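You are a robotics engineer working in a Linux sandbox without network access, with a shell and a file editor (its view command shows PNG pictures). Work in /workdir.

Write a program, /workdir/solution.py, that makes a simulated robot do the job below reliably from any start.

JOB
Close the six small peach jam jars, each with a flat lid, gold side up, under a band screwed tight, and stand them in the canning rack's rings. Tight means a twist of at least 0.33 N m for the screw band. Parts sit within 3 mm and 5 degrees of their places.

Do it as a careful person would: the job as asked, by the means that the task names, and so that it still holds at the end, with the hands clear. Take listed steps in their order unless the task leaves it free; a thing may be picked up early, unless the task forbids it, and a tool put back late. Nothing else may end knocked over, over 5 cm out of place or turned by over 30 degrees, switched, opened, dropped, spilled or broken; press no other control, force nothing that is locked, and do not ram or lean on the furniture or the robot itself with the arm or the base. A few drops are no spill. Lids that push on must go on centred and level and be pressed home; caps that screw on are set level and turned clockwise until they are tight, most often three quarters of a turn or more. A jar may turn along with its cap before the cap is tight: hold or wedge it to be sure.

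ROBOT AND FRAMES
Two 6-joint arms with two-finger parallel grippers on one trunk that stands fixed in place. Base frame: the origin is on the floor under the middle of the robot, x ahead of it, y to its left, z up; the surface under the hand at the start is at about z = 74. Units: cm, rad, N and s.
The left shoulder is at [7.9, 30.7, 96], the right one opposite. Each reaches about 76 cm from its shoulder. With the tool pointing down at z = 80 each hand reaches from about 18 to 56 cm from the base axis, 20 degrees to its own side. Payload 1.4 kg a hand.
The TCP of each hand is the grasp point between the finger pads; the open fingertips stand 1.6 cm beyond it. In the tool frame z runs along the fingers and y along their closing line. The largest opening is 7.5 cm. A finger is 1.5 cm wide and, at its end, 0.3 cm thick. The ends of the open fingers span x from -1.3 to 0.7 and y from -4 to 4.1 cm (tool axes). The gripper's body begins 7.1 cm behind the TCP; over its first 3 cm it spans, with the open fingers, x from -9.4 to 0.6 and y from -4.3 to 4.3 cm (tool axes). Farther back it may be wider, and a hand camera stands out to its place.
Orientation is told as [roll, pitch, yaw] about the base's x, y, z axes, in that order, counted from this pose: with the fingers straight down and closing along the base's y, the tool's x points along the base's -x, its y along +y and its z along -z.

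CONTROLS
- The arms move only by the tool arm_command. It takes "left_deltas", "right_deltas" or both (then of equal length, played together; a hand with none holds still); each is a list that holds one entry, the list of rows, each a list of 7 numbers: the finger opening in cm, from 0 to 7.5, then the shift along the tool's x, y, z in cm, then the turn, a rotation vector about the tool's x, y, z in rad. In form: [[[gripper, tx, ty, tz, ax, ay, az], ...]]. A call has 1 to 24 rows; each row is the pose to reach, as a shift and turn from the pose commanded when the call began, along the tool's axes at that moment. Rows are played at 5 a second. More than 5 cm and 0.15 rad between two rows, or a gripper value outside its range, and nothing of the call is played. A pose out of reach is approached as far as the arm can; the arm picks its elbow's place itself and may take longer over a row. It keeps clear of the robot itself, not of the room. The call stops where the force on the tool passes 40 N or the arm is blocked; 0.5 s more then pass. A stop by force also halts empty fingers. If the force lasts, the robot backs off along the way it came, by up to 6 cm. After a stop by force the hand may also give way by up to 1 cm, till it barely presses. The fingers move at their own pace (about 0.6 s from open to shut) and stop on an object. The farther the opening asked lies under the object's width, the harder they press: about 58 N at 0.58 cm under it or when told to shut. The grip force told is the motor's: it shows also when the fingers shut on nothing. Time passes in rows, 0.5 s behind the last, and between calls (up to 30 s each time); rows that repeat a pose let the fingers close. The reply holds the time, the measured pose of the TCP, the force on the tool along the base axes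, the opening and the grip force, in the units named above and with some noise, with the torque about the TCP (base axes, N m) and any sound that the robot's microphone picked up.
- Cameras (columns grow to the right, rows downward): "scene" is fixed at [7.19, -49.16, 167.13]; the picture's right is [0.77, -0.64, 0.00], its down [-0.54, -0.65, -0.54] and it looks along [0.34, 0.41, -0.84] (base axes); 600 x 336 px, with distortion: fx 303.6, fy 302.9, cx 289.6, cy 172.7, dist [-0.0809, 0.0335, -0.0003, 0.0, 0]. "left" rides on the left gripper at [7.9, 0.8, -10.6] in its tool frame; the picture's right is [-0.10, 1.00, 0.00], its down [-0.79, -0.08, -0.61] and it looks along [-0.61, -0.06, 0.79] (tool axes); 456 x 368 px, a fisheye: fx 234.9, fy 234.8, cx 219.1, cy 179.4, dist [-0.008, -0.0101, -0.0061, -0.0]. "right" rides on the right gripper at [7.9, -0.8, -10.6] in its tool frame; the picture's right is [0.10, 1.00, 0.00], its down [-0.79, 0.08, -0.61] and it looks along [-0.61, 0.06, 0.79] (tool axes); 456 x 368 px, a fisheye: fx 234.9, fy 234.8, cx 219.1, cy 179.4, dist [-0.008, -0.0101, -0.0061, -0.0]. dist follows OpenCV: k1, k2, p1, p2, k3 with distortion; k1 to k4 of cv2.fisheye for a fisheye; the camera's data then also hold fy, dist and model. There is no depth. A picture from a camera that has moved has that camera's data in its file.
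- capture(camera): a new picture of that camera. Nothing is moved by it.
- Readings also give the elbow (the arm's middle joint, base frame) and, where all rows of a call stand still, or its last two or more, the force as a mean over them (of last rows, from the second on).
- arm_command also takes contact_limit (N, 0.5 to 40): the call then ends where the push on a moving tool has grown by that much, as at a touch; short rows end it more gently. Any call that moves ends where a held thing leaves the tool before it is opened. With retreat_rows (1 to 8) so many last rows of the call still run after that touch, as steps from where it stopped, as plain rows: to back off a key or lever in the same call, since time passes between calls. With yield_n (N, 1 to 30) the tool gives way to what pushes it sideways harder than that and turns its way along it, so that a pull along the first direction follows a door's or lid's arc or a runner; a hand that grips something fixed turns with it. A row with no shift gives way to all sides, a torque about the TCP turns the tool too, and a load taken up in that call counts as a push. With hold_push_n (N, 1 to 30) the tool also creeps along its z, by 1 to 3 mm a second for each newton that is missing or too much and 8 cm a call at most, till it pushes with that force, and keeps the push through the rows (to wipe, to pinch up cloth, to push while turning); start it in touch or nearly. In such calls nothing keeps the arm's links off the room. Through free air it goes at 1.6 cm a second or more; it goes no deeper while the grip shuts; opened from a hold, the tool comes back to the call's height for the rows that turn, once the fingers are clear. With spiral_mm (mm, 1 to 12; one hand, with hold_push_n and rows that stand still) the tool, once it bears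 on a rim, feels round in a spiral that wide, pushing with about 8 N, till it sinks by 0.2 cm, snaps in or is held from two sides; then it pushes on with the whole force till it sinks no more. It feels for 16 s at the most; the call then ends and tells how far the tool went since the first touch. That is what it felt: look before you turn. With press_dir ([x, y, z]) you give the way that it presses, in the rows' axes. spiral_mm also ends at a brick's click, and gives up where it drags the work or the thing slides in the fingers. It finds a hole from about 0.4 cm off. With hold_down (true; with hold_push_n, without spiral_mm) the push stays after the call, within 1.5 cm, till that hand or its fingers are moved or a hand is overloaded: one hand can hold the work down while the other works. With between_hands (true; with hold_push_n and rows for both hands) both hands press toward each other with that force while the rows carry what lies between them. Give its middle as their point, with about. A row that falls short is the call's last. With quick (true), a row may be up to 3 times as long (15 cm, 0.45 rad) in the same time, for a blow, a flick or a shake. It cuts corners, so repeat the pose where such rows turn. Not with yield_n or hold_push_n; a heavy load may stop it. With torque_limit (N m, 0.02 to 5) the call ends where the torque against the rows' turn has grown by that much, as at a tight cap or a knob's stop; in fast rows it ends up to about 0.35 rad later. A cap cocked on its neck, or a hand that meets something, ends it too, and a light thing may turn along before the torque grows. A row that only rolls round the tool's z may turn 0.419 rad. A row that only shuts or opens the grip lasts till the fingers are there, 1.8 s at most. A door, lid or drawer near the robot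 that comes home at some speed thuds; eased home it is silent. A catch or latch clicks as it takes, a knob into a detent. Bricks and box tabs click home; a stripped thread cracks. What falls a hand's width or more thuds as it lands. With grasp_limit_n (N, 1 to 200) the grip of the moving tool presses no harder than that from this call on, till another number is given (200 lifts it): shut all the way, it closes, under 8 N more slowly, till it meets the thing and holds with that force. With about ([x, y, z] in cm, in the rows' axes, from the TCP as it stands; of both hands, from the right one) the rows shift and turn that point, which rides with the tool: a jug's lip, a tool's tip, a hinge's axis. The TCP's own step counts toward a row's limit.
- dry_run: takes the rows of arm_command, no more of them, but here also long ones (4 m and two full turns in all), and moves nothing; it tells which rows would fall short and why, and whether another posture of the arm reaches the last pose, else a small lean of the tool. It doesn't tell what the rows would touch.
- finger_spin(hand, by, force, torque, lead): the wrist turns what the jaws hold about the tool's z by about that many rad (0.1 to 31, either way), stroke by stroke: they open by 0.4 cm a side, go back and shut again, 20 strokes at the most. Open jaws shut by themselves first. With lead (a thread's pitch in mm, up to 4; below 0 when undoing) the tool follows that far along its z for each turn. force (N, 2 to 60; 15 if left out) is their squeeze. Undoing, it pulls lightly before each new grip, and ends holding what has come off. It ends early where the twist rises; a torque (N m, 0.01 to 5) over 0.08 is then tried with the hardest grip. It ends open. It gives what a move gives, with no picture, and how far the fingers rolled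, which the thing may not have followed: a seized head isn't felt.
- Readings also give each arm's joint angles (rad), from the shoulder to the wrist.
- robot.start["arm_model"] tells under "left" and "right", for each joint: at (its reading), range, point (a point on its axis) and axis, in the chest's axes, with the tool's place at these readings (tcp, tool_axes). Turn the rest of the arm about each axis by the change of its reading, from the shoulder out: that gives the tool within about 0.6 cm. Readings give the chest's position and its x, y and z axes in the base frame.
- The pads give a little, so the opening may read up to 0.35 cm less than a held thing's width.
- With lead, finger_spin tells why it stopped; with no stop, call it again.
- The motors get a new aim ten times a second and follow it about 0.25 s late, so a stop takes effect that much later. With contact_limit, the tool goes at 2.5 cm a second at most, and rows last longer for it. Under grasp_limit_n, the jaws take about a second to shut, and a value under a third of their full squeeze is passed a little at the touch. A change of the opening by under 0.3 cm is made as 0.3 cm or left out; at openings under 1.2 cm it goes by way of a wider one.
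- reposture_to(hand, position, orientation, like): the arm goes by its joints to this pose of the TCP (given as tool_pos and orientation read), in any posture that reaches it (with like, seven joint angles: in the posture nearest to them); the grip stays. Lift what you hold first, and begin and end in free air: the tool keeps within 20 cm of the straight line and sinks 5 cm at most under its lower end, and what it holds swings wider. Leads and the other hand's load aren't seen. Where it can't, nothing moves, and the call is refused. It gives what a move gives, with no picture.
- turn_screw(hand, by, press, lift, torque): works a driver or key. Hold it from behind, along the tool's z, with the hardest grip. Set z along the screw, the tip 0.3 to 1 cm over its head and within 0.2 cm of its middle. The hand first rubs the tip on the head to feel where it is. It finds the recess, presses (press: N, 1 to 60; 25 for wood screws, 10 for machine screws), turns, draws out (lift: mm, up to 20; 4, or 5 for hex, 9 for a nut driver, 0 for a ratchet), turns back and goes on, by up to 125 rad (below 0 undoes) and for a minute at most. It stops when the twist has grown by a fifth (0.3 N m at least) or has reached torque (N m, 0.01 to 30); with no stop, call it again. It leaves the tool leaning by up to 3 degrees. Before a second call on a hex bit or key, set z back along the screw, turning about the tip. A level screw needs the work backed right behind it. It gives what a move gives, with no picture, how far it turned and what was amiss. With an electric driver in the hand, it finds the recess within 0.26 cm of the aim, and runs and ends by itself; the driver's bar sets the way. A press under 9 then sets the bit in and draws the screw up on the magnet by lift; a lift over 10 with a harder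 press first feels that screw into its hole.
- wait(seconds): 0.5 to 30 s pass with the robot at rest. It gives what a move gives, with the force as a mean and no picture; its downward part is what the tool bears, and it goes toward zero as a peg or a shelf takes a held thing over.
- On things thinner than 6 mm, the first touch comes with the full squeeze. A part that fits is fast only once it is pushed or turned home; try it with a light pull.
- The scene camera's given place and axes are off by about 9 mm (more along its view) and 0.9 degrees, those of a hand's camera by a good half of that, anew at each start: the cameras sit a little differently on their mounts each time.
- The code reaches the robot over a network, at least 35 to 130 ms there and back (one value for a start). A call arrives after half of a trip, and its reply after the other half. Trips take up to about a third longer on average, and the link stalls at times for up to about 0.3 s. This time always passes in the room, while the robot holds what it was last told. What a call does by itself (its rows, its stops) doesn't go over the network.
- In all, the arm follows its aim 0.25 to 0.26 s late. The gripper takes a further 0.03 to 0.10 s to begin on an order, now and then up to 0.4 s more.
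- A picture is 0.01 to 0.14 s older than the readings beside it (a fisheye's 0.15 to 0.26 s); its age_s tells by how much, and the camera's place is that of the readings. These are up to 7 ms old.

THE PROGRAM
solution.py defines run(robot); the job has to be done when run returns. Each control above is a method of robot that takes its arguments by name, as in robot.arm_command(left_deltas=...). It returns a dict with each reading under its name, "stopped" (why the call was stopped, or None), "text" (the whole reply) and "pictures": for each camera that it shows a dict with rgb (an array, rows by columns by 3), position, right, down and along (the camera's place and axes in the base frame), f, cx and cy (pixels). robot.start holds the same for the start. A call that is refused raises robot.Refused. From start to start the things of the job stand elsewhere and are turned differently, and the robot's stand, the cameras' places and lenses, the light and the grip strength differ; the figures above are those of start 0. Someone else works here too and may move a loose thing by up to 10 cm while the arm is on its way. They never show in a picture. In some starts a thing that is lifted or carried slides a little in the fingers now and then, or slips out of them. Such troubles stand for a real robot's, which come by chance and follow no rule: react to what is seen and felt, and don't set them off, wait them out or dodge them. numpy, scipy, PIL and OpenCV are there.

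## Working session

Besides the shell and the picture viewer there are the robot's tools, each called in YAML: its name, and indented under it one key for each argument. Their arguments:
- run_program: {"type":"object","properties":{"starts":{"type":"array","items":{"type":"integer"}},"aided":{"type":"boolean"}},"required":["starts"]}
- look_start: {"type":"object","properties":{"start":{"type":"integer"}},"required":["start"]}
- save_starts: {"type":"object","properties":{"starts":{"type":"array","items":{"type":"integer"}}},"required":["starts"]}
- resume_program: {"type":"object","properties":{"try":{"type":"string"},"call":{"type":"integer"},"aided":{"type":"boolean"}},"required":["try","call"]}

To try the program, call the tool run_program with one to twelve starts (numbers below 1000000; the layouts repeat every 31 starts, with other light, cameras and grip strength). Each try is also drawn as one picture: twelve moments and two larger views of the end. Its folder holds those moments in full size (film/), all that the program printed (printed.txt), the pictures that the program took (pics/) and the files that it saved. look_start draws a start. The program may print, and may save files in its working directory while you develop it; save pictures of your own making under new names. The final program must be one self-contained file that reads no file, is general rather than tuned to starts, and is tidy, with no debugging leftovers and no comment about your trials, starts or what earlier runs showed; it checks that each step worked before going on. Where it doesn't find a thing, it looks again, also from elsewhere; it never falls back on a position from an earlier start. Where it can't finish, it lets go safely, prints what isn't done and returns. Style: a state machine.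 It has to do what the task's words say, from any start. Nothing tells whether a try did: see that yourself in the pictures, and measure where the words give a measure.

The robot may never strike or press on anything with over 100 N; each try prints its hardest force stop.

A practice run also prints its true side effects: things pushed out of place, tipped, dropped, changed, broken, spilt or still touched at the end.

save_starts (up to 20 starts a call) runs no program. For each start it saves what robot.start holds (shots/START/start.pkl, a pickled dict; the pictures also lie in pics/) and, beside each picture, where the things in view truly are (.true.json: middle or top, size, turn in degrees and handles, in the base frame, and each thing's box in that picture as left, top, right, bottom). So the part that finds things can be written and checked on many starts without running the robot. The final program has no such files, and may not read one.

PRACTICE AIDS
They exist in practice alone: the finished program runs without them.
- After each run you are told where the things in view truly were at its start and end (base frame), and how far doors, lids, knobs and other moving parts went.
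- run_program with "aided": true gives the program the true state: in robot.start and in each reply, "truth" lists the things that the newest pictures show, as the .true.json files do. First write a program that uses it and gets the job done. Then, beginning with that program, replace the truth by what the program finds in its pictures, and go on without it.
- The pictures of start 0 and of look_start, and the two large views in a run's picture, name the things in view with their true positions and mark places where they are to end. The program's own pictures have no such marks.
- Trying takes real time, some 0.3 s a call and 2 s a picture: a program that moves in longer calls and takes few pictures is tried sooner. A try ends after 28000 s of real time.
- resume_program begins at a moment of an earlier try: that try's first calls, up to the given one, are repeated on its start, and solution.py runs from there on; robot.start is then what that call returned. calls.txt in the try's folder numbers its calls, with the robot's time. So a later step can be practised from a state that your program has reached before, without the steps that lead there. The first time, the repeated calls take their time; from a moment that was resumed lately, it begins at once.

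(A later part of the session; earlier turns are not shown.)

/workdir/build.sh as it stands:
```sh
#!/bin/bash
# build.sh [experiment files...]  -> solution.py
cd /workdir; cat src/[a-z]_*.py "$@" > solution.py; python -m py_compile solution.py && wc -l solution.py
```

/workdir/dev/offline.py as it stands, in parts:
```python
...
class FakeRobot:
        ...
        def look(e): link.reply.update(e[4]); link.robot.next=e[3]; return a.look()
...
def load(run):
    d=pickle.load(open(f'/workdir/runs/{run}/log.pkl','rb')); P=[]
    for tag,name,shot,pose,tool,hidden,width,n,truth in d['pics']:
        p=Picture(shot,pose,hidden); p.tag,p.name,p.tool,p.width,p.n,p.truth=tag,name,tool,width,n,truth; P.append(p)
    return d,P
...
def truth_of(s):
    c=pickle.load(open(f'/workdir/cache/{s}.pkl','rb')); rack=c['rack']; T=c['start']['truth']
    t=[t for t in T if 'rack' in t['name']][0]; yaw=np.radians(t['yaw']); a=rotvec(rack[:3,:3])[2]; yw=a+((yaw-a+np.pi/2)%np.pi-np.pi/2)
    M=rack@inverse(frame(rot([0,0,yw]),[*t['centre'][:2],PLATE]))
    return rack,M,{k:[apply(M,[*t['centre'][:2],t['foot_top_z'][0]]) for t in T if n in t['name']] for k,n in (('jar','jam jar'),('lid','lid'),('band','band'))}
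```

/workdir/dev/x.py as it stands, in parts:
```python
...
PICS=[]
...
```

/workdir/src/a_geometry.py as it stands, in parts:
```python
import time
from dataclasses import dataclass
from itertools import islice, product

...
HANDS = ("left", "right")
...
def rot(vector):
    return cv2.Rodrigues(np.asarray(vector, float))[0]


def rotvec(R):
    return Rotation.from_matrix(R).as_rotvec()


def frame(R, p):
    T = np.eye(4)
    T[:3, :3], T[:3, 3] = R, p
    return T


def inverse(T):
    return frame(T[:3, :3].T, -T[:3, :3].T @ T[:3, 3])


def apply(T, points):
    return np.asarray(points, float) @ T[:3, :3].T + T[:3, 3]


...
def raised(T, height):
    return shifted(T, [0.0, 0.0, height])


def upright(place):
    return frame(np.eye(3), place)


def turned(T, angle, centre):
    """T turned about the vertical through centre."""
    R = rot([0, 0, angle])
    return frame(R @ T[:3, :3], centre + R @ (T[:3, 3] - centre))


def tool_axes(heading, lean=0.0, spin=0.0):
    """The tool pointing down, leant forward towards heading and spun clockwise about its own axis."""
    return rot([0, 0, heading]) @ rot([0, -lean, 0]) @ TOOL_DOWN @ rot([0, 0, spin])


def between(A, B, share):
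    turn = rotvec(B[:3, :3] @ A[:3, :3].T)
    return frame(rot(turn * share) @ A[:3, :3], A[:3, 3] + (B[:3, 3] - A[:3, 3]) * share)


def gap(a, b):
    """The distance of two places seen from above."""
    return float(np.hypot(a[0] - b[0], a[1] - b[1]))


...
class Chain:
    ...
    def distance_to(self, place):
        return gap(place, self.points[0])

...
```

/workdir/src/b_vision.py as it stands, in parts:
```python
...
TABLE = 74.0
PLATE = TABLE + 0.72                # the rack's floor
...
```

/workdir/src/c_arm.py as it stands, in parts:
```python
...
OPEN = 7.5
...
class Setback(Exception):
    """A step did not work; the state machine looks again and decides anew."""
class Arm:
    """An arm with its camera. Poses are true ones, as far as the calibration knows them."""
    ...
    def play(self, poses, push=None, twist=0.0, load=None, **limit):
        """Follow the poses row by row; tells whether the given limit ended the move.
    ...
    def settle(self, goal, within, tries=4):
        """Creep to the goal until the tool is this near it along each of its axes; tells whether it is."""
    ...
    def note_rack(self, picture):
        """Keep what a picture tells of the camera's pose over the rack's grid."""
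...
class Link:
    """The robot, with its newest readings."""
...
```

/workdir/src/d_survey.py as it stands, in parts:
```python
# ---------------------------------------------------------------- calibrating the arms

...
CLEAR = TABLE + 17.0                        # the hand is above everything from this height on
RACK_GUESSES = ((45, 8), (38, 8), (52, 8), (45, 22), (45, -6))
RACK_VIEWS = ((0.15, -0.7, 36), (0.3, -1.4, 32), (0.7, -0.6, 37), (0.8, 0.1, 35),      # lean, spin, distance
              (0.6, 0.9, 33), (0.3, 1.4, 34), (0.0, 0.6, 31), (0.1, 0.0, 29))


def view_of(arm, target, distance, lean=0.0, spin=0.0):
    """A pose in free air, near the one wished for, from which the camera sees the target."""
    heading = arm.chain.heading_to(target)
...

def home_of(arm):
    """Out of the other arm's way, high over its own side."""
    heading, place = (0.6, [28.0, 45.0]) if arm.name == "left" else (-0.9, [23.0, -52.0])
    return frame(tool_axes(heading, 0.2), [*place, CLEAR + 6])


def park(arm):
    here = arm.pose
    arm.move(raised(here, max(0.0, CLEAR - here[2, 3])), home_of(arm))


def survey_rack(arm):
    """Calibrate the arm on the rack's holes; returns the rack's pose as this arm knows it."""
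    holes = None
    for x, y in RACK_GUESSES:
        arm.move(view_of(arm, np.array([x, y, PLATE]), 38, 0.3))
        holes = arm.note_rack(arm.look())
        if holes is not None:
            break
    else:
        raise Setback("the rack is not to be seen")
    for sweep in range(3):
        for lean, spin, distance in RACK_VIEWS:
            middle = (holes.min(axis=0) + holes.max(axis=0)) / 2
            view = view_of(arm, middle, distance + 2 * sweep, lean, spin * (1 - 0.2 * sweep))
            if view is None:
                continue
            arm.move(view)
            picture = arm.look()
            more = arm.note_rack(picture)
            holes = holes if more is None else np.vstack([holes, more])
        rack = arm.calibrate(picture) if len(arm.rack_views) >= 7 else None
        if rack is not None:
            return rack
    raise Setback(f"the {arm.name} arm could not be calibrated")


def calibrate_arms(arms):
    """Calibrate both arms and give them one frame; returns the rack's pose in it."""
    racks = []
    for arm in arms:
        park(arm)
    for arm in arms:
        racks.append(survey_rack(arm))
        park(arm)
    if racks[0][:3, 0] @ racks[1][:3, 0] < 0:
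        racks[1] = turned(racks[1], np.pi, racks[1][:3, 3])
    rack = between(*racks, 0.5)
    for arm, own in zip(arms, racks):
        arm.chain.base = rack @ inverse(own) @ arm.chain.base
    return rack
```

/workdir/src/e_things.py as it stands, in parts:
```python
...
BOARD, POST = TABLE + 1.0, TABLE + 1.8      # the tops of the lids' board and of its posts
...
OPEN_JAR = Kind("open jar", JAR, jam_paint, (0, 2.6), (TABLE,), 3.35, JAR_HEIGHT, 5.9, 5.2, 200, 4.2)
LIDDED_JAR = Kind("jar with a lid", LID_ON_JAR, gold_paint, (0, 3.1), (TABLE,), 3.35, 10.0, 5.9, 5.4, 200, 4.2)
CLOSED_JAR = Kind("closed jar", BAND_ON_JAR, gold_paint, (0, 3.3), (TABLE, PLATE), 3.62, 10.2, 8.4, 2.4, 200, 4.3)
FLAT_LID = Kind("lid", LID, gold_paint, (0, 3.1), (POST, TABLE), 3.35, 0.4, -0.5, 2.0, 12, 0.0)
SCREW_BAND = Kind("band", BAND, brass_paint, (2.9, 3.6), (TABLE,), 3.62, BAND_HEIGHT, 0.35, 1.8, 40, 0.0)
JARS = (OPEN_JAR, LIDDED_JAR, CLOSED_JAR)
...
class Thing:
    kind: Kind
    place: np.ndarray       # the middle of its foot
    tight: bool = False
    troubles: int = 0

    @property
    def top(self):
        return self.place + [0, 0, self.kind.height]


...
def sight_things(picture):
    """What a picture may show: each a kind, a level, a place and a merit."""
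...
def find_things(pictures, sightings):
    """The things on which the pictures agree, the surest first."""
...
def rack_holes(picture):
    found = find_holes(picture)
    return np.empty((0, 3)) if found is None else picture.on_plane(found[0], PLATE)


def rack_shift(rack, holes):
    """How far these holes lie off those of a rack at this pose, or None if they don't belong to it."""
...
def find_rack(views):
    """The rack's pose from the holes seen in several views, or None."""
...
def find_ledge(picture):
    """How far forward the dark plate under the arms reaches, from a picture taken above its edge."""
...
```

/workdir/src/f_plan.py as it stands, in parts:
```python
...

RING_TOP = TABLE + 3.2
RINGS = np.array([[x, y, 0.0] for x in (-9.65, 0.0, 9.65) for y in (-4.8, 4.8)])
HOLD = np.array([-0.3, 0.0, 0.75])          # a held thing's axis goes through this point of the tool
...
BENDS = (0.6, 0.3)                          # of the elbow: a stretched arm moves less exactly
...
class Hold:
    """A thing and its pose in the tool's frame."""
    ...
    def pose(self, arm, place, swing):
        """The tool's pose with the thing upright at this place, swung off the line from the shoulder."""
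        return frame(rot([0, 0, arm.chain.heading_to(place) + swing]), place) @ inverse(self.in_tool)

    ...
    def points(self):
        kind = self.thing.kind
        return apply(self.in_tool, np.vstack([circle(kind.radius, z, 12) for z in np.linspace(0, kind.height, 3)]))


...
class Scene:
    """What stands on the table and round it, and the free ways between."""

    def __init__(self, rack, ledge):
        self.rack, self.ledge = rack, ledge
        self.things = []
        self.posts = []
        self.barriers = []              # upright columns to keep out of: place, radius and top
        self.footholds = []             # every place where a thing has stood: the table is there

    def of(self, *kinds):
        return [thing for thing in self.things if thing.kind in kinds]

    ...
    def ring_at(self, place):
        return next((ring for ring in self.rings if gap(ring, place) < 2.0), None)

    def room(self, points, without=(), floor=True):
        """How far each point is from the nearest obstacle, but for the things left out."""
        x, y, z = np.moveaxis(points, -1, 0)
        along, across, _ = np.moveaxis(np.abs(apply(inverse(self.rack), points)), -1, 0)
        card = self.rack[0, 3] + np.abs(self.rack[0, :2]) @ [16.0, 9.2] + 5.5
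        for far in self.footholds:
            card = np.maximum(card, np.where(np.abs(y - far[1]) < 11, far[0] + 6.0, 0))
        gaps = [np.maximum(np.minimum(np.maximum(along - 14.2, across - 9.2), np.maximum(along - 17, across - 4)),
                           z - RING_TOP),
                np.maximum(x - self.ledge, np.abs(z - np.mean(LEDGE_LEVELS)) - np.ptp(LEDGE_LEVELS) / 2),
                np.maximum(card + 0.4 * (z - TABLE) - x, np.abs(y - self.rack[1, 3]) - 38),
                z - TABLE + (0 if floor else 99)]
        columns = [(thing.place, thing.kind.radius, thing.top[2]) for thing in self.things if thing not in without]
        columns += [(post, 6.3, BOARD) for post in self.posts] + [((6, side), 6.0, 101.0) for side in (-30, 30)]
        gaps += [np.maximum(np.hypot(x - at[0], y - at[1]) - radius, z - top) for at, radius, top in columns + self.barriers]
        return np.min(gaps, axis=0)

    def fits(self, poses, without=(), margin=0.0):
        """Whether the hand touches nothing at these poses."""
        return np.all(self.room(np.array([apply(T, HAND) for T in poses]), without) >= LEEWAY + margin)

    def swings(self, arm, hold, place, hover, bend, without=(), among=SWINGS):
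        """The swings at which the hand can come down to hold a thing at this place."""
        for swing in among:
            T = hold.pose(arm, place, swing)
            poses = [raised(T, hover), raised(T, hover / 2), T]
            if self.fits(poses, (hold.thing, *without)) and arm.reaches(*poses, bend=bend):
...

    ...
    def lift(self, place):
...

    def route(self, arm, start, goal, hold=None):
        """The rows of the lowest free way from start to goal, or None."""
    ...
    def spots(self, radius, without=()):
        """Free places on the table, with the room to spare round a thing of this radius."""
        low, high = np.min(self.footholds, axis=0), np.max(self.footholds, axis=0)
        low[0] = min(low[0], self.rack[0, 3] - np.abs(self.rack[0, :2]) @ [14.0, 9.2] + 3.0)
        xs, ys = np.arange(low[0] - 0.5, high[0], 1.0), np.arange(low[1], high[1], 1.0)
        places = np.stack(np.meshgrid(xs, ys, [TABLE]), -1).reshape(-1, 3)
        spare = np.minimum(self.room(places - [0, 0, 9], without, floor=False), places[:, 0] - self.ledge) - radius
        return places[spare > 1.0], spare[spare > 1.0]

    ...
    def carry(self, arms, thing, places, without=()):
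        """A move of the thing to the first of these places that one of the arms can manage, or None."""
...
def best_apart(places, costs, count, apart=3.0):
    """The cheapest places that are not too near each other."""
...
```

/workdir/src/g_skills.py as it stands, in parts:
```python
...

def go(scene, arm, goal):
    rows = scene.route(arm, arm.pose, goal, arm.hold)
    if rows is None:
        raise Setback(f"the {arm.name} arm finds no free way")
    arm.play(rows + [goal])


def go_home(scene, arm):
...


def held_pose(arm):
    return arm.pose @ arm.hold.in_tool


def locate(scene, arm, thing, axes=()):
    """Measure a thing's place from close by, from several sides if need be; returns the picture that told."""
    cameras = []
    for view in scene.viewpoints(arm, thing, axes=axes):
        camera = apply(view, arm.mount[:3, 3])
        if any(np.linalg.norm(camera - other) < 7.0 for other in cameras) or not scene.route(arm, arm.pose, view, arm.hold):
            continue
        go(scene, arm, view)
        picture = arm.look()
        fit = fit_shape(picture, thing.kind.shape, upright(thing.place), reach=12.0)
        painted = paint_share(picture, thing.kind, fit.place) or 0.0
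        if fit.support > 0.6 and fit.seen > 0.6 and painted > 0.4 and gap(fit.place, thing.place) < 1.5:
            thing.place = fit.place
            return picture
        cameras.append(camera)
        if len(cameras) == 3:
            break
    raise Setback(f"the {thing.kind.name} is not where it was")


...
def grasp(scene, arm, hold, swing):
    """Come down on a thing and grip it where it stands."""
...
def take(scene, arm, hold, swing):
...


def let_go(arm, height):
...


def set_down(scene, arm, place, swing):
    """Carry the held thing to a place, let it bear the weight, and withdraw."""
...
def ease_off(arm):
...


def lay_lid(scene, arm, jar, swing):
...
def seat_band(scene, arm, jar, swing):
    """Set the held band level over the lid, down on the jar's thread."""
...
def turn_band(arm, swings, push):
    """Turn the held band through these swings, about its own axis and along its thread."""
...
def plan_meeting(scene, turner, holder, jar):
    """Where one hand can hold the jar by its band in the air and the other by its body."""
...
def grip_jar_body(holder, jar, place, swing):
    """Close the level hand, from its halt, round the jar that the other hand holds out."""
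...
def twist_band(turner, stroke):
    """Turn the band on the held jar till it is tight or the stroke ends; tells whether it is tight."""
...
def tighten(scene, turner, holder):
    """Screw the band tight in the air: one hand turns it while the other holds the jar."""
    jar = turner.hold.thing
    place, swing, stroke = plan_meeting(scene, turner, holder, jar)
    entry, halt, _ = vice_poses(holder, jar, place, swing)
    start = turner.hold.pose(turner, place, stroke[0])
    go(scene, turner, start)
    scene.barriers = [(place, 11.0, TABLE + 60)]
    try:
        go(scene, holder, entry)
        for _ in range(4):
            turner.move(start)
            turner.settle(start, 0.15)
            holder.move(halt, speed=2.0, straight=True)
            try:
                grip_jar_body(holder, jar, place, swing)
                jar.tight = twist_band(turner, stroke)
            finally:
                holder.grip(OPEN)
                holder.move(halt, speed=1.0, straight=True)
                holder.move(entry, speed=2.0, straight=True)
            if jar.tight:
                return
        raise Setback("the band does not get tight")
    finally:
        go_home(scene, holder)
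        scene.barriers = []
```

```bash
cd /workdir && python - <<'E'
def sub(path,a,b):
    s=open(path).read(); assert s.count(a)==1,(path,a,s.count(a)); open(path,'w').write(s.replace(a,b))
sub('src/a_geometry.py',"import time\n","import time\nfrom contextlib import contextmanager\n")
sub('src/e_things.py',"    tight: bool = False\n","    tight: bool = False\n    centred: bool = False   # seen to stand in the middle of a ring\n")
sub('src/f_plan.py','''    def room(self, points''','''    def update(self, seen):
        """Take over what a survey has found, with what is known of those things; tells whether all were found."""
        jars = [thing for thing in seen if thing.kind in JARS][:COUNT]
        known = self.things
        for thing in sorted(seen, key=lambda thing: min((gap(thing.place, old.place) for old in known), default=0)):
            alike = [old for old in known if old.kind is thing.kind or (old.kind in JARS and thing.kind in JARS)]
            old = min(alike, key=lambda old: gap(old.place, thing.place), default=None)
            if old is None or gap(old.place, thing.place) > 12.0:
                continue
            known = [other for other in known if other is not old]
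            if old.kind is CLOSED_JAR and thing.kind is LIDDED_JAR or old.kind is LIDDED_JAR and not old.troubles:
                thing.kind = old.kind if thing.kind is not OPEN_JAR else OPEN_JAR
            thing.troubles, thing.tight = old.troubles, old.tight and thing.kind is CLOSED_JAR
            thing.centred = old.centred and gap(old.place, thing.place) < 0.6
        for jar in jars:
            jar.place[2] = TABLE if self.ring_at(jar.place) is None else PLATE
        lids, bands = (COUNT - sum(jar.kind in kinds for jar in jars) for kinds in (JARS[1:], JARS[2:]))
        loose = [thing for thing in seen if thing.kind is FLAT_LID][:lids] + [thing for thing in seen if thing.kind is SCREW_BAND][:bands]
        self.things = jars + loose
        for thing in self.things:
            marks = self.posts if thing.place[2] > BOARD else self.footholds
            if all(gap(thing.place, mark) > 3.0 for mark in marks):
                marks.append(thing.place)
        return len(self.things) == COUNT + lids + bands

    @contextmanager
    def supposing(self, thing, place, kind=None):
        """For planning ahead: the scene with one thing elsewhere, or further on."""
        before = thing.place, thing.kind
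        thing.place, thing.kind = place, kind or thing.kind
        try:
            yield
        finally:
            thing.place, thing.kind = before

    def room(self, points''')
sub('src/f_plan.py',"RING_TOP = TABLE + 3.2\n","COUNT = 6\nRING_TOP = TABLE + 3.2\n")
sub('src/f_plan.py',"        low, high = np.min(self.footholds, axis=0), np.max(self.footholds, axis=0)\n","        low, high = np.min(self.footholds + self.posts, axis=0), np.max(self.footholds + self.posts, axis=0)\n")
sub('src/f_plan.py',"        for far in self.footholds:\n            card","        for far in self.footholds + self.posts:\n            card")
E
cat > src/h_choose.py <<'E'
# ---------------------------------------------------------------- choosing the next move

class Planner:
    """Finds moves for the two arms. The right hand turns the bands, pointing straight down."""

    def __init__(self, scene, left, right):
        self.scene, self.left, self.right = scene, left, right

    def nearer_first(self, place):
        return sorted((self.left, self.right), key=lambda arm: arm.chain.distance_to(place))

    def by_ease(self, kind, cost):
        return sorted(self.scene.of(kind), key=lambda thing: (thing.troubles, cost(thing.place)))

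    def work_stroke(self, jar):
        """The swings through which a band can be turned on the jar where it stands; none if they are too few."""
        if self.scene.ring_at(jar.place) is not None or self.right.chain.distance_to(jar.place) > 44:
            return []
        hold = Hold(Thing(SCREW_BAND, jar.place), 0.0)
        stroke = self.scene.stroke(self.right, hold, jar.place + [0, 0, THREAD_END], (jar,), height=3.5)
        return stroke if len(stroke) >= 14 else []

    def band_grip(self, bands=None):
        """A band that the right hand can take from straight above: the hold and the swing, or None."""
        for band in bands or self.by_ease(SCREW_BAND, lambda place: -place[1]):
            hold = Hold(band, 0.0)
            for swing in self.scene.swings(self.right, hold, band.place, 4.0, BENDS[1]):
                return hold, swing
        return None

    def relay(self, thing, cost, usable, count=20):
        """A move of the thing to the cheapest free spot that is usable, or None."""
        scene = self.scene
        places, spare = scene.spots(thing.kind.radius, (thing,))
        left, right = (np.hypot(*(places - arm.chain.points[0])[:, :2].T) for arm in (self.left, self.right))
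        costs = cost(places, left, right) - np.minimum(spare, 7.0)
        for place in best_apart(places[np.isfinite(costs)], costs[np.isfinite(costs)], count):
            move = scene.carry(self.nearer_first(thing.place), thing, [place]) if gap(place, thing.place) > 2.5 else None
            with scene.supposing(thing, place):
                if move and usable():
                    return move
        return None

    @staticmethod
    def work_cost(places, left, right):
        """Spots that both arms reach well, the right one pointing down."""
        return np.where((right > 17) & (right < 43), 0.15 * np.abs(right - 30) + 0.3 * np.maximum(left - 52, 0), np.inf)

    def bring_band(self):
        for band in self.by_ease(SCREW_BAND, self.right.chain.distance_to):
            move = self.relay(band, self.work_cost, lambda: self.band_grip([band]))
            if move:
                return move
        return None

    def bring_jar(self, jar, foresight):
        """A move of the jar to where it can be closed; with foresight, only to where nothing then blocks the rest."""
        def usable():
            if not self.work_stroke(jar):
                return False
            with self.scene.supposing(jar, jar.place, CLOSED_JAR):
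                return not foresight or self.to_ring(jar) and (self.band_grip() or self.bring_band())

        return self.relay(jar, self.work_cost, usable)

    def bring_out(self, thing):
        """A move of an awkwardly placed thing into the open, towards the middle."""
        def cost(places, left, right):
            return np.where(np.minimum(left, right) < 55, 0.2 * np.maximum(left, right) + np.maximum(self.scene.ledge + 12 - places[:, 0], 0), np.inf)

        return self.relay(thing, cost, lambda: True, count=60)

    def lid_onto(self, jar):
        for lid in self.by_ease(FLAT_LID, self.right.chain.distance_to):
            move = self.scene.carry(self.nearer_first(lid.place), lid, [jar.place + [0, 0, LID_SEAT]], (jar,))
            if move:
                return move
        return None

    def to_ring(self, jar):
        """A move of the jar into its ring or else a free one: the far ones first, since the hand comes in low."""
        scene = self.scene
        own = scene.ring_at(jar.place)
        free = [ring for ring in scene.rings if all(gap(ring, other.place) > 6.0 for other in scene.things if other is not jar)]
        for ring in [own] if own is not None else sorted(free, key=lambda ring: -self.left.chain.distance_to(ring)):
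            move = scene.carry(self.nearer_first(ring), jar, [ring])
            if move:
                return move
        return None


E
cat > src/i_job.py <<'E'
# ---------------------------------------------------------------- the job

OVERVIEWS = {"left": ((-18, 30, 0.0), (-18, 40, 1.2), (-2, 10, 1.2), (-2, 30, 1.2), (14, 30, 1.2), (6, 40, 1.2),
                      (-2, 30, -1.2), (-2, 50, -1.2), (-18, 50, -1.2)),      # x and y from the rack, and the spin
             "right": ((-10, -40, -1.2), (-18, -40, 0.0), (-10, -30, 0.0), (-18, -10, 0.0), (-2, -30, 1.2), (-10, -40, 1.2))}
CENTRED = 0.18          # a jar this near its ring's middle is left alone
PATIENCE = 25           # setbacks before the job is given up


class Job:
    """The state machine: each state is a method that does one step and returns the next state."""

    def __init__(self, robot):
        link = Link(robot)
        self.arms = self.left, self.right = [Arm(link, name) for name in HANDS]
        self.scene = self.planner = None
        self.jar = self.move = None     # what the present step is about
        self.involved = []
        self.surveyed = False           # nothing has been touched since the last survey
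        self.setbacks = 0

    def run(self):
        state = self.calibrate
        while state is not None:
            try:
                state = state()
            except Setback as setback:
                print(f"{state.__name__}: {setback}")
                self.setbacks += 1
                for thing in self.involved:
                    thing.troubles += 1
                self.involved = []
                state = self.recover if self.setbacks < PATIENCE + 3 and self.scene else self.give_up

    def calibrate(self):
        rack = calibrate_arms(self.arms)
        self.prepare(rack)
        return self.survey

    def prepare(self, rack):
        ledges = []
        for arm, y in zip(self.arms, (18.0, -8.0)):
            arm.move(view_of(arm, np.array([26.0, y, TABLE]), 36))
            ledges.append(find_ledge(arm.look()))
            park(arm)
        self.scene = Scene(rack, max(ledges))
        self.planner = Planner(self.scene, *self.arms)

    def survey(self):
        """Look over the table; if something is missing, look again from other sides."""
        scene, pictures, sightings = self.scene, [], []
        known = scene.things
        for sweep in (1, -1, 0):
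            for arm in self.arms:
                for x, y, spin in OVERVIEWS[arm.name]:
                    target = np.array([max(scene.rack[0, 3] + x, 27.0), scene.rack[1, 3] + y, TABLE])
                    view = view_of(arm, target, 36, 0.0, sweep * spin + (0.6 * sweep - 0.6) * (spin == 0))
                    if view is not None and scene.fits([view], margin=1.5):
                        go(scene, arm, view) if scene.things else arm.move(view)
                        pictures.append(arm.look())
                        sightings += sight_things(pictures[-1])
                go_home(scene, arm)
            self.check_rack(pictures)
            scene.things = known
            if scene.update(find_things(pictures, sightings)):
                break
        self.surveyed = True
        return self.decide

    def check_rack(self, pictures):
        views = [holes for holes in map(rack_holes, pictures) if len(holes)]
        astray = [rack_shift(self.scene.rack, holes) is None for holes in views]
        if views and np.mean(astray) > 0.6:
            rack = find_rack(views)
            if rack is not None:
                self.scene.rack = rack

    def decide(self):
        """Choose the next step: the jar that is furthest on comes first."""
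        scene, planner = self.scene, self.planner
        jars = [jar for jar in scene.of(*JARS) if not (jar.tight and jar.centred)]
        jars.sort(key=lambda jar: (jar.troubles // 3, -JARS.index(jar.kind), self.right.chain.distance_to(jar.place)))
        if not jars:
            return self.finish if self.surveyed else self.survey
        for foresight, self.jar in product((True, False), jars):
            state, self.move = self.step_for(self.jar, foresight)
            if self.move:
                self.surveyed = False
                return state
        if not self.surveyed:
            return self.survey
        for thing in sorted(jars + scene.of(FLAT_LID, SCREW_BAND), key=lambda thing: (thing.troubles, thing.place[0])):
            self.move = planner.bring_out(thing) if thing.troubles < 3 else None
            if self.move:
                thing.troubles += 1
                return self.shift
        return self.give_up

    def step_for(self, jar, foresight):
        planner = self.planner
        if jar.tight:
            return self.stand_in_rack, planner.to_ring(jar)
        if not planner.work_stroke(jar):
            return self.shift, planner.bring_jar(jar, foresight)
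        if jar.kind is OPEN_JAR:
            return self.put_lid, planner.lid_onto(jar)
        if jar.kind is CLOSED_JAR:
            return self.regrip_band, (Hold(jar, 0.0), planner.work_stroke(jar)[0])
        grip = planner.band_grip()
        return (self.put_band, grip) if grip else (self.shift, planner.bring_band())

    def begin(self, arm, *things):
        self.involved = list(things)
        for other in self.arms:
            if other is not arm:
                go_home(self.scene, other)

    def shift(self):
        """Move a thing to a better place on the table."""
        move = self.move
        self.begin(move.arm, move.hold.thing)
        take(self.scene, move.arm, move.hold, move.pick)
        set_down(self.scene, move.arm, move.place, move.drop)
        return self.decide

    def put_lid(self):
        move = self.move
        self.begin(move.arm, move.hold.thing, self.jar)
        take(self.scene, move.arm, move.hold, move.pick)
        lay_lid(self.scene, move.arm, self.jar, move.drop)
        locate(self.scene, move.arm, self.jar)
        return self.decide

    def put_band(self):
        (hold, swing), arm, jar = self.move, self.right, self.jar
        self.begin(arm, hold.thing, jar)
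        take(self.scene, arm, hold, swing)
        stroke = self.planner.work_stroke(jar)
        seat_band(self.scene, arm, jar, stroke[0])
        print("sank", turn_band(arm, stroke, 8.0), held_pose(arm)[2, 3] - jar.place[2])
        ease_off(arm)
        self.scene.things.remove(hold.thing)
        jar.kind, hold.thing, hold.origin = CLOSED_JAR, jar, (jar.place, stroke[-1])
        hold.in_tool = hold.in_tool @ upright([0, 0, -THREAD_END])
        return self.screw_tight

    def regrip_band(self):
        (hold, swing), arm = self.move, self.right
        self.begin(arm, self.jar)
        grasp(self.scene, arm, hold, swing)
        return self.screw_tight

    def screw_tight(self):
        scene, arm = self.scene, self.right
        lift(scene, arm)
        tighten(scene, arm, self.left)
        place = arm.hold.origin[0]
        set_down(scene, arm, place, next(scene.swings(arm, arm.hold, place, 3.0, BENDS[1]), arm.hold.origin[1]))
        return self.decide

    def stand_in_rack(self):
        scene, move, jar = self.scene, self.move, self.jar
        self.begin(move.arm, jar)
        take(scene, move.arm, move.hold, move.pick)
        set_down(scene, move.arm, move.place, move.drop)
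        holes = rack_holes(locate(scene, move.arm, jar))
        shift = rack_shift(scene.rack, holes) if len(holes) else None
        print("ring error", jar.place - move.place, shift, len(holes))
        jar.centred = gap(jar.place, move.place) < CENTRED
        if not jar.centred:
            jar.troubles += 1
            return self.decide
        go_home(scene, move.arm)
        return self.survey

    def recover(self):
        """Put back what is held, take the hands away and look anew."""
        scene = self.scene
        for arm in self.arms:
            arm.aim = None
            if arm.hold is not None and arm.width > 5.5:
                hold = arm.hold
                arm.move(raised(arm.pose, 1.5), speed=1.0, straight=True)
                set_down(scene, arm, *hold.origin)
            elif np.linalg.norm(arm.pose[:3, 3] - home_of(arm)[:3, 3]) > 2.0:
                let_go(arm, float(np.clip(CLEAR - 3 - arm.pose[2, 3], 0.0, 6.0)))
            go_home(scene, arm)
        return self.survey if self.setbacks < PATIENCE else self.give_up

    def finish(self):
        if len(self.scene.of(*JARS)) < COUNT:
            return self.give_up
        print("All six jars are closed tight and stand in the rack.")
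        return None

    def give_up(self):
        jars = self.scene.of(*JARS) if self.scene else []
        print(f"Not done: {COUNT - sum(jar.tight for jar in jars)} of the jars are not closed tight, "
              f"{COUNT - sum(jar.centred for jar in jars)} do not stand in the rack.")
        return None


def run(robot):
    Job(robot).run()
E
cat > tmp/plan_sim.py <<'E'
exec(open('dev/offline.py').read())
lay=pickle.load(open('tmp/layouts.pkl','rb'))
def job_of(s):
    c=pickle.load(open(f'cache/{s}.pkl','rb')); J=Job(FakeRobot(c['start']))
    for a in J.arms: a.chain.offsets,a.chain.base,a.mount,a.hidden=c[a.name]
    rack,M,T=truth_of(s); J.scene=Scene(rack,lay[s][1]); J.planner=Planner(J.scene,*J.arms)
    th=[Thing(k,np.array([*p[:2],k.feet[0]])) for n,k in (('jar',OPEN_JAR),('lid',FLAT_LID)) for p in T[n]]+[Thing(SCREW_BAND,p) for n,p in lay[s][0] if n=='band']
    th+=[Thing(SCREW_BAND,np.array([*p[:2],TABLE])) for p in T['band'] if all(gap(p,t.place)>3 for t in th)]
    return J,J.scene.update(th)
def simulate(s,verbose=False):
    J,ok=job_of(s); sc=J.scene; out=[]; t0=time.time(); J.surveyed=True
    def mv(m): return f'{m.arm.name[0]}{np.arccos(m.hold.in_tool[2,2]*-1):.2f} {m.hold.thing.place[0]:.0f},{m.hold.thing.place[1]:.0f}/{m.pick:g}>{m.place[0]:.0f},{m.place[1]:.0f}/{m.drop:g}'
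    for i in range(60):
        J.surveyed=True; st=J.decide(); n=st.__name__; m=J.move
        if n in('finish','give_up'): out.append(n.upper()); break
        if n=='shift': out.append(('\n  J ' if m.hold.thing.kind in JARS else 'B ' if m.hold.thing.kind is SCREW_BAND else 'Lshift ')+mv(m)); m.hold.thing.place=m.place
        if n=='put_lid': out.append('L '+mv(m).split(' ')[0]+f'/{m.drop:g}'); sc.things.remove(m.hold.thing); J.jar.kind=LIDDED_JAR
        if n=='put_band':
            sc.things.remove(m[0].thing); J.jar.kind=CLOSED_JAR; J.right.hold=Hold(J.jar,0.0)
            try: p,sw,stroke=plan_meeting(sc,J.right,J.left,J.jar); out.append(f'T{len(J.planner.work_stroke(J.jar))} {p[0]:.0f},{p[1]:.0f},{p[2]:.0f}/{len(stroke)}')
            except Setback as e: out.append('NOMEET')
            J.right.hold=None; J.jar.tight=True
        if n=='stand_in_rack': out.append('R '+mv(m).split(' ')[0]+f'/{m.pick:g}/{m.drop:g}'); J.jar.place=m.place; J.jar.centred=True
    print(s,ok,'%.0fs'%(time.time()-t0),' | '.join(out) if verbose or out[-1]!='FINISH' or 'NOMEET' in out else f'FINISH {len(out)}',flush=True)
    return J
if __name__=='__main__':
    for s in map(int,sys.argv[2:]): simulate(s,sys.argv[1]=='v')
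E
timeout 550 python tmp/plan_sim.py v 0 1
```

```text
0 True 5s 
  J l0.30 37,29/0>30,3/0 | L r0.30/0 | T20 34,-26,86/20 | R r0.45/0/0 | 
  J l0.30 50,27/0>30,5/0 | L r0.30/0 | T20 34,-26,86/20 | R l0.45/0/0 | 
  J l0.45 62,30/0>30,-3/0 | L r0.30/0 | T20 34,-26,86/20 | R r0.30/0/0 | 
  J l0.30 44,57/0>30,-10/0 | L r0.30/0 | T20 34,-26,86/20 | R l0.30/0/0 | 
  J l0.90 73,40/0>30,-10/0 | L r0.30/0 | B l0.30 52,41/0.25>30,4/-0.25 | T20 34,-26,86/20 | R l0.30/0/0 | 
  J l0.60 61,52/0>30,-10/0 | L r0.30/0 | B l0.30 31,57/0>30,4/-0.25 | T20 34,-26,86/20 | R l0.30/0/0 | FINISH
1 True 7s 
  J l0.45 35,18/0>39,-16/0 | L r0.30/0 | T20 34,-26,86/20 | R l0.60/0/0 | 
  J l0.30 52,38/0>35,1/0 | L r0.30/0 | T20 34,-26,86/20 | R l0.45/0/0 | 
  J l0.45 62,38/0>35,-6/0 | L r0.30/0 | T20 34,-26,86/20 | R l0.45/0/0 | 
  J l0.45 56,50/0>35,-6/0 | L r0.45/0 | B l0.45 36,34/0>35,-20/0 | T20 34,-26,86/20 | R l0.30/0/0 | 
  J l0.45 48,68/0>35,-6/0 | L r0.45/0 | B l0.45 43,49/0>35,-20/0 | T20 34,-26,86/20 | R l0.30/0/0 | 
  J l0.90 63,65/0>35,-6/0 | L r0.60/0 | B l0.45 38,66/0>35,-20/0 | T20 34,-26,86/20 | R l0.30/0/0 | FINISH
```

```bash
cd /workdir
(timeout 550 python tmp/plan_sim.py q 2 3 5 8 10 & timeout 550 python tmp/plan_sim.py v 6 13; timeout 300 python tmp/plan_sim.py q 12 14 19; wait)
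```

```text
2 True 7s FINISH 29
3 True 7s FINISH 28
5 True 6s FINISH 28
8 True 10s FINISH 28
10 True 7s FINISH 28
6 True 195s 
  J l0.30 20,24/0.25>23,-1/0.25 | L r0.30/0 | T14 34,-26,86/20 | R l0.30/0.5/0 | 
  J l0.30 25,38/-0.5>27,-10/0 | L r0.30/0 | T20 34,-26,86/20 | R l0.30/0/0 | 
  J l0.30 41,43/0>27,-11/0 | L r0.30/0 | B l0.30 23,9/0>25,3/0.8 | T20 34,-26,86/20 | R l0.30/0/0 | 
  J l0.30 36,53/0>27,-11/0 | L r0.30/0 | B l0.30 22,53/-0.25>25,6/-0.25 | T20 34,-26,86/20 | R l0.30/0/0 | 
  J l0.30 35,67/0>27,-11/0 | L r0.30/0 | B l0.75 52,46/0>28,-24/-0.8 | T20 34,-26,86/20 | R l0.30/0/0 | 
  J l0.60 58,60/0>27,-11/0 | L r0.30/0 | B l0.30 19,68/-1.45>25,6/-0.25 | T20 34,-26,86/20 | R l0.30/0/0 | FINISH
12 True 3s FINISH 27
Still running in the background as job /tmp/bash_jobs.1000/a8eacee6f64f (pid 3531).
```

```bash
cd /workdir; cat /tmp/bash_jobs.1000/a8eacee6f64f/stdout | tail -n +14; ls /tmp/bash_jobs.1000/a8eacee6f64f; pgrep -af plan_sim
```

```text
pid
rc
stderr
stdout
waiter
```

```bash
cd /workdir && cat > dev/e_job.py <<'E'
import pickle,os,io,re,sys,json,traceback
np.set_printoptions(linewidth=200,suppress=True,precision=2)
CFG=json.load(open('/workdir/dev/cfg.json'))
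KEY=re.search(r'start(\d+)',os.getcwd()).group(1)
LOG=[];PICS=[];CHK={}
class D: n=0; M=None; job=None
_call=Link.call
def _c(s,control,**kw):
    D.n+=1; r=_call(s,control,**kw)
    if control!='capture': LOG.append((D.n,control,{k:v for k,v in kw.items()},{k:v for k,v in r.items() if k not in('pictures','truth')}))
    if r.get('stopped'): print(f'  [{D.n}] stopped:',r['stopped'])
    if r.get('sound'): print(f'  [{D.n}] sound:',r['sound'])
    return r
Link.call=_c
_look=Arm.look
def _l(a):
    p=_look(a); f=sys._getframe(1); PICS.append((D.n,a.name,f.f_code.co_name,p.pose,p.tool,a.width,a.link.reply.get('truth'))); return p
Arm.look=_l
def TR(place,key=''):
    L=[t for t in D.job.left.link.reply.get('truth') or [] if key in t['name'] and 'rack' not in t['name']]
    if not L or D.M is None: return ''
    t=min(L,key=lambda t:gap(apply(D.M,t['centre']),place)); c=apply(D.M,[*t['centre'][:2],t['foot_top_z'][0]])
    return f"true-est {c-place} t{t['tilt']}" if gap(c,place)<12 else ''
_fit=fit_shape
def fit_shape(picture,shape,start,reach=6.0,height=0.1,tilt=1e-4):
    f=_fit(picture,shape,start,reach,height,tilt); who=sys._getframe(1).f_code.co_name
    if who!='sight_things':
        name=[k for k,v in globals().items() if v is shape][0]
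        print(f'   {D.n} {who[:8]} {name} d{f.place-start[:3,3]} s{f.support:.2f}/{f.seen:.2f}'+(f' tilt {f.tilt:.3f}' if tilt>1e-3 else ''),TR(f.place,{'LID':'lid','BAND':'band'}.get(name,'jam jar')))
    return f
def FF(a): r=a.link.reply; return f"F{np.array(r[a.name+'_contact_force'])} M{np.array(r[a.name+'_wrist_torque'])} w{a.width}"
def traced(name,note):
    g=globals(); fn=g[name]
    def w(*a,**k):
        r=fn(*a,**k); arm=[x for x in a if isinstance(x,Arm)][0]; print(f'   {D.n} {name}',note(arm,r),FF(arm)); return r
    g[name]=w
for n in ('grasp','lift','press_down','turn_band','twist_band','ease_off','hover_over'): traced(n,lambda a,r:f"{'' if r is None else r} {held_pose(a)[:3,3]}")
traced('grip_jar_body',lambda a,r:'')
class P(pickle.Pickler):
    def persistent_id(s,o): return ('k',KINDS.index(o)) if isinstance(o,Kind) else ('a',HANDS.index(o.name)) if isinstance(o,Arm) else ('c',o.__name__) if isinstance(o,type) and o.__name__ in('Scene','Thing','Hold','Move') else None
    def reducer_override(s,o): return (object.__new__,(type(o),),o.__dict__) if isinstance(o,(Scene,Thing,Hold,Move)) else NotImplemented
class U(pickle.Unpickler):
    def persistent_load(s,p): return KINDS[p[1]] if p[0]=='k' else D.job.arms[p[1]] if p[0]=='a' else globals()[p[1]]
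def run(robot):
    path=f'/workdir/cache/{KEY}.pkl'; c=pickle.load(open(path,'rb')) if os.path.exists(path) and (CFG.get('cache') or CFG.get('resume')) else None
    now=dict(robot.start); now.pop('pictures',None)
    class R:
        Refused=robot.Refused; start=c['start'] if c else robot.start
        def __getattr__(s,k): return getattr(robot,k)
    J=D.job=Job(R()); J.left.link.reply.update(now); start=R.start
    def frames(rack):
        if 'truth' in start:
            t=[t for t in start['truth'] if 'rack' in t['name']][0]; yaw=np.radians(t['yaw']); a=rotvec(rack[:3,:3])[2]; yw=a+((yaw-a+np.pi/2)%np.pi-np.pi/2)
            D.M=rack@inverse(frame(rot([0,0,yw]),[*t['centre'][:2],PLATE]))
    cal=globals()['calibrate_arms']
    def calibrated(arms):
        if c:
            for a in arms: a.chain.offsets,a.chain.base,a.mount,a.hidden=c[a.name]; park(a)
            rack=c['rack']
        else:
            rack=cal(arms); print('misfit',[(len(a.rack_views),round(a.misfit,2)) for a in arms])
            if not os.path.exists(path): pickle.dump(dict(start=dict(start),rack=rack,**{a.name:(a.chain.offsets,a.chain.base,a.mount,a.hidden) for a in arms}),open(path,'wb'))
        frames(rack); return rack
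    globals()['calibrate_arms']=calibrated
    def wrap(name):
        fn=getattr(J,name)
        def w():
            if name!='decide':
                b=io.BytesIO(); P(b).dump((J.scene,J.jar,J.move,J.involved,J.surveyed,J.setbacks,[(a.hold,a.opening,a.chain.load,a.aim,a.chain.offsets,a.chain.base,a.mount) for a in J.arms])); CHK[D.n]=(name,b.getvalue())
                m=J.move; print(f'{D.n} {name.upper()}',f'{m.arm.name} {m.hold.thing.kind.name} {m.hold.thing.place} lean {np.arccos(-m.hold.in_tool[2,2]):.2f} {m.pick} > {m.place} {m.drop}' if isinstance(m,Move) and name in('shift','put_lid','stand_in_rack') else '',flush=True)
            if name in CFG.get('stop',{}):
                CFG['stop'][name]-=1
                if CFG['stop'][name]<0: return None
            t=time.process_time(); r=fn()
            if name=='survey': print('  ',{k.name:len(J.scene.of(k)) for k in KINDS if J.scene.of(k)},'ledge %.1f'%J.scene.ledge)
            if name=='decide' and time.process_time()-t>8: print('   decide took %.0f'%(time.process_time()-t))
            return r
        w.__name__=name; setattr(J,name,w)
    for n in 'calibrate survey decide shift put_lid put_band regrip_band screw_tight stand_in_rack recover finish give_up'.split(): wrap(n)
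    if CFG.get('resume'):
        tr,D.n=CFG['resume']; name,b=pickle.load(open(f'/workdir/runs/{tr}/log.pkl','rb'))['chk'][D.n]
        J.scene,J.jar,J.move,J.involved,J.surveyed,J.setbacks,A=U(io.BytesIO(b)).load(); J.planner=Planner(J.scene,*J.arms); frames(c['rack'])
        for a,x in zip(J.arms,A): a.hold,a.opening,a.chain.load,a.aim,a.chain.offsets,a.chain.base,a.mount=x; a.hidden=c[a.name][3]
        J.calibrate=getattr(J,CFG.get('state') or name)
    try: J.run()
    except Exception: traceback.print_exc(file=sys.stdout)
    print('calls',D.n,'setbacks',J.setbacks)
    pickle.dump(dict(log=LOG,pics=PICS,chk=CHK,hidden={a.name:a.hidden for a in J.arms},M=D.M),open('log.pkl','wb'))
E
echo '{"cache":true,"stop":{"survey":1}}' > dev/cfg.json; ./build.sh dev/e_job.py
```

```text
1817 solution.py
```

run_program:
  starts: [1]
  aided: true

```text
start 1: the program ran to its end; ended at 48 s after 23 calls; force stops 0; side effects: none; picture: runs/015_start1/film.png
truly, at the start (base frame, cm): canning rack middle [55.3, 13.9, 75.6], turned -92.0 degrees; small peach jam jar middle [48.9, 67.7, 78.9], turned -177.0 degrees; flat jam lid middle [49.9, -12.9, 76.0], turned -157.0 degrees; small peach jam jar middle [56.4, 49.6, 78.9], turned 75.0 degrees; flat jam lid middle [53.9, -22.1, 76.0], turned -157.0 degrees; small peach jam jar middle [35.6, 18.1, 78.9], turned -60.0 degrees; flat jam lid middle [57.8, -31.3, 76.0], turned -157.0 degrees; small peach jam jar middle [63.6, 64.4, 78.9], turned 80.0 degrees; flat jam lid middle [59.1, -8.9, 76.0], turned -157.0 degrees; small peach jam jar middle [62.0, 37.5, 78.9], turned -158.0 degrees; flat jam lid middle [63.1, -18.1, 76.0], turned -157.0 degrees; small peach jam jar middle [52.2,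 37.4, 78.9], turned -3.0 degrees; flat jam lid middle [67.0, -27.3, 76.0], turned -157.0 degrees; screw band middle [35.5, -8.3, 74.8], turned 175.0 degrees; screw band middle [35.9, 33.7, 74.8], turned -51.0 degrees; screw band middle [38.0, 2.0, 74.8], turned 16.0 degrees
truly, at the end (base frame, cm): canning rack middle [55.3, 13.9, 75.6], turned -92.0 degrees; small peach jam jar middle [48.9, 67.7, 78.9], turned -177.0 degrees; flat jam lid middle [49.9, -12.9, 76.0], turned -157.0 degrees; small peach jam jar middle [56.4, 49.6, 78.9], turned 75.0 degrees; flat jam lid middle [53.9, -22.1, 76.0], turned -157.0 degrees; small peach jam jar middle [35.6, 18.1, 78.9], turned -60.0 degrees; flat jam lid middle [57.8, -31.3, 76.0], turned -157.0 degrees; small peach jam jar middle [63.6, 64.4, 78.9], turned 80.0 degrees; flat jam lid middle [59.1, -8.9, 76.0], turned -157.0 degrees; small peach jam jar middle [62.0, 37.5, 78.9], turned -158.0 degrees; flat jam lid middle [63.1, -18.1, 76.0], turned -157.0 degrees; small peach jam jar middle [52.2, 37.4, 78.9], turned -3.0 degrees; flat jam lid middle [67.0, -27.3, 76.0], turned -157.0 degrees; screw band middle [35.5, -8.3, 74.8], turned 175.0 degrees; screw band middle [35.9, 33.7, 74.8], turned -51.0 degrees; screw band middle [38.0, 2.0, 74.8], turned 16.0 degrees
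0 CALIBRATE 
8 SURVEY 
survey: a pose is out of the left arm's reach
20 RECOVER 
23 SURVEY 
calls 23 setbacks 1
```

```bash
cd /workdir && cat > tmp/ed.py <<'E'
def sub(path,a,b):
    path='/workdir/'+path; s=open(path).read(); assert s.count(a)==1,(path,a,s.count(a)); open(path,'w').write(s.replace(a,b))
def cut(path,a,b,new):
    path='/workdir/'+path; s=open(path).read(); assert s.count(a)==1,(path,a,s.count(a)); i=s.index(a); j=s.index(b,i+1) if b else len(s); open(path,'w').write(s[:i]+new+s[j:])
E
git init -q 2>/dev/null; printf 'runs\nshots\ncache\ntmp/*.png\n__pycache__\nstart0\n' > .gitignore; git add -A >/dev/null 2>&1; git commit -qm "skills" 2>&1 | tail -1
git mv src/e_things.py src/d_things.py 2>/dev/null || mv src/e_things.py src/d_things.py; mv src/f_plan.py src/e_plan.py; mv src/d_survey.py src/f_survey.py
python - <<'E'
exec(open('/workdir/tmp/ed.py').read())
cut('src/g_skills.py','def go(scene','def held_pose','')
cut('src/f_survey.py','def home_of','def calibrate_arms','''def try_to_go(scene, arm, goal):
    rows = None if goal is None else scene.route(arm, arm.pose, goal, arm.hold)
    if rows:
        arm.play(rows + [goal])
    return bool(rows)


def go(scene, arm, goal):
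    if not try_to_go(scene, arm, goal):
        raise Setback(f"the {arm.name} arm finds no free way")


def home_of(arm):
    """Out of the other arm's way, high over its own side."""
    heading, place = (0.6, [28.0, 45.0]) if arm.name == "left" else (-0.9, [23.0, -52.0])
    return frame(tool_axes(heading, 0.2), [*place, CLEAR + 6])


def is_home(arm):
    return np.linalg.norm(arm.pose[:3, 3] - home_of(arm)[:3, 3]) < 2.0


def go_home(scene, arm):
    if not is_home(arm):
        go(scene, arm, home_of(arm))


def survey_rack(scene, arm):
    """Calibrate the arm on the rack's holes; returns the rack's pose as this arm knows it."""
    for x, y in RACK_GUESSES:
        if try_to_go(scene, arm, view_of(arm, np.array([x, y, PLATE]), 38, 0.3)):
            holes = arm.note_rack(arm.look())
            if holes is not None:
                break
    else:
        raise Setback("the rack is not to be seen")
    for sweep in range(4):
        for lean, spin, distance in RACK_VIEWS:
            middle = (holes.min(axis=0) + holes.max(axis=0)) / 2
            if try_to_go(scene, arm, view_of(arm, middle, distance + 2 * sweep, lean, spin * (1 - 0.2 * sweep))):
                picture = arm.look()
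                more = arm.note_rack(picture)
                holes = holes if more is None else np.vstack([holes, more])
        rack = arm.calibrate(picture) if len(arm.rack_views) >= 8 else None
        if rack is not None:
            return rack
    raise Setback(f"the {arm.name} arm could not be calibrated")


''')
cut('src/f_survey.py','def calibrate_arms',None,'''def calibrate_arms(scene, arms):
    """Calibrate both arms and give them one frame; returns the rack's pose in it."""
    racks = []
    for arm in arms:
        racks.append(survey_rack(scene, arm))
        go_home(scene, arm)
    if racks[0][:3, 0] @ racks[1][:3, 0] < 0:
        racks[1] = turned(racks[1], np.pi, racks[1][:3, 3])
    rack = between(*racks, 0.5)
    for arm, own in zip(arms, racks):
        arm.chain.base = rack @ inverse(own) @ arm.chain.base
    return rack


def measure_ledge(scene, arms):
    reaches = []
    for arm, y in zip(arms, (18.0, -8.0)):
        go(scene, arm, view_of(arm, np.array([26.0, y, TABLE]), 36))
        reaches.append(find_ledge(arm.look()))
        go_home(scene, arm)
    return max(reaches)


def overview(scene, arm, sweep):
    """Pictures of the arm's side of the table; each sweep takes them from other sides."""
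    pictures = []
    for x, y, spin in OVERVIEWS[arm.name]:
        target = np.array([max(scene.rack[0, 3] + x, 27.0), scene.rack[1, 3] + y, TABLE])
        view = view_of(arm, target, 36, 0.0, (spin, -spin or 0.9, -0.9 * (spin == 0))[sweep])
        if view is not None and scene.fits([view], margin=1.0) and try_to_go(scene, arm, view):
            pictures.append(arm.look())
    go_home(scene, arm)
    return pictures


''')
sub('src/f_survey.py',"# ---------------------------------------------------------------- calibrating the arms","# ---------------------------------------------------------------- moving about and looking round")
sub('src/f_survey.py',"(0.0, 0.6, 31), (0.1, 0.0, 29))\n",'''(0.0, 0.6, 31), (0.1, 0.0, 29))
OVERVIEWS = {"left": ((-18, 30, 0.0), (-18, 40, 1.2), (-2, 10, 1.2), (-2, 30, 1.2), (14, 30, 1.2), (6, 40, 1.2),
                      (-2, 30, -1.2), (-2, 50, -1.2), (-18, 50, -1.2)),      # x and y from the rack, and the spin
             "right": ((-10, -40, -1.2), (-18, -40, 0.0), (-10, -30, 0.0), (-18, -10, 0.0), (-2, -30, 1.2), (-10, -40, 1.2))}
''')
cut('src/i_job.py','OVERVIEWS = {','CENTRED','')
cut('src/i_job.py','    def calibrate(self)','    def check_rack','''    def calibrate(self):
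        scene = self.scene
        with scene.keeping_out(*TABLE_SPACE):
            for arm in self.arms:
                go_home(scene, arm)
            scene.rack = calibrate_arms(scene, self.arms)
            scene.ledge = measure_ledge(scene, self.arms)
        self.calibrated = True
        return self.survey

    def survey(self):
        """Look over the table; if something is missing, look again from other sides."""
        scene, known, pictures, sightings = self.scene, self.scene.things, [], []
        for arm in self.arms:
            go_home(scene, arm)
        for sweep in range(3):
            with scene.keeping_out(*TABLE_SPACE):
                fresh = [picture for arm in self.arms for picture in overview(scene, arm, sweep)]
            pictures += fresh
            sightings += [sighting for picture in fresh for sighting in sight_things(picture)]
            self.check_rack(pictures)
            if scene.update(known, find_things(pictures, sightings)):
                break
        self.surveyed = True
        return self.decide

''')
sub('src/i_job.py',"        self.scene = self.planner = None\n","        self.scene = Scene()\n        self.planner = Planner(self.scene, *self.arms)\n        self.calibrated = False\n")
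sub('src/i_job.py',"and self.scene else self.give_up","and self.calibrated else self.give_up")
sub('src/i_job.py',"self.scene.of(*JARS) if self.scene else []","self.scene.of(*JARS)")
sub('src/i_job.py',"elif np.linalg.norm(arm.pose[:3, 3] - home_of(arm)[:3, 3]) > 2.0:","elif not is_home(arm):")
sub('src/e_plan.py',"    def __init__(self, rack, ledge):\n        self.rack, self.ledge = rack, ledge\n","    def __init__(self):\n        self.rack, self.ledge = upright([60.0, 8.0, PLATE]), 16.5       # until they are measured\n")
sub('src/e_plan.py',"    def update(self, seen):","    def update(self, known, seen):")
sub('src/e_plan.py',"        known = self.things\n","")
sub('src/e_plan.py',"    @contextmanager\n    def supposing",'''    @contextmanager
    def keeping_out(self, place, radius, top):
        self.barriers.append((place, radius, top))
        try:
            yield
        finally:
            self.barriers.pop()

    @contextmanager
    def supposing''')
sub('src/e_plan.py',"RINGS = np","TABLE_SPACE = (45.0, 0.0), 100.0, TABLE + 11.5      # a column that holds all the things, wherever they are\nRINGS = np")
cut('src/g_skills.py',"        if any(np.linalg.norm(camera","        picture = arm.look()",'''        if any(np.linalg.norm(camera - other) < 7.0 for other in cameras) or not try_to_go(scene, arm, view):
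            continue
''')
cut('src/g_skills.py',"    scene.barriers = [(place",None,'''    with scene.keeping_out(place, 11.0, TABLE + 60):
        try:
            go(scene, holder, entry)
            for _ in range(4):
                turner.move(start)
                turner.settle(start, 0.15)
                holder.move(halt, speed=2.0, straight=True)
                try:
                    grip_jar_body(holder, jar, place, swing)
                    jar.tight = twist_band(turner, stroke)
                finally:
                    holder.grip(OPEN)
                    holder.move(halt, speed=1.0, straight=True)
                    holder.move(entry, speed=2.0, straight=True)
                if jar.tight:
                    return
            raise Setback("the band does not get tight")
        finally:
            go_home(scene, holder)


''')
sub('dev/e_job.py',"    def calibrated(arms):","    def calibrated(scene,arms):")
sub('dev/e_job.py',"c[a.name]; park(a)","c[a.name]")
sub('dev/e_job.py',"rack=cal(arms)","rack=cal(scene,arms)")
sub('dev/e_job.py',"J.planner=Planner(J.scene,*J.arms); frames","J.planner=Planner(J.scene,*J.arms); J.calibrated=True; frames")
sub('tmp/plan_sim.py',"J.scene=Scene(rack,lay[s][1]); J.planner=Planner(J.scene,*J.arms)","J.scene.rack,J.scene.ledge=rack,lay[s][1]")
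sub('tmp/plan_sim.py',"J.scene.update(th)","J.scene.update([],th)")
E
./build.sh dev/e_job.py
```

```text
bash: line 106: git: command not found
1834 solution.py
```

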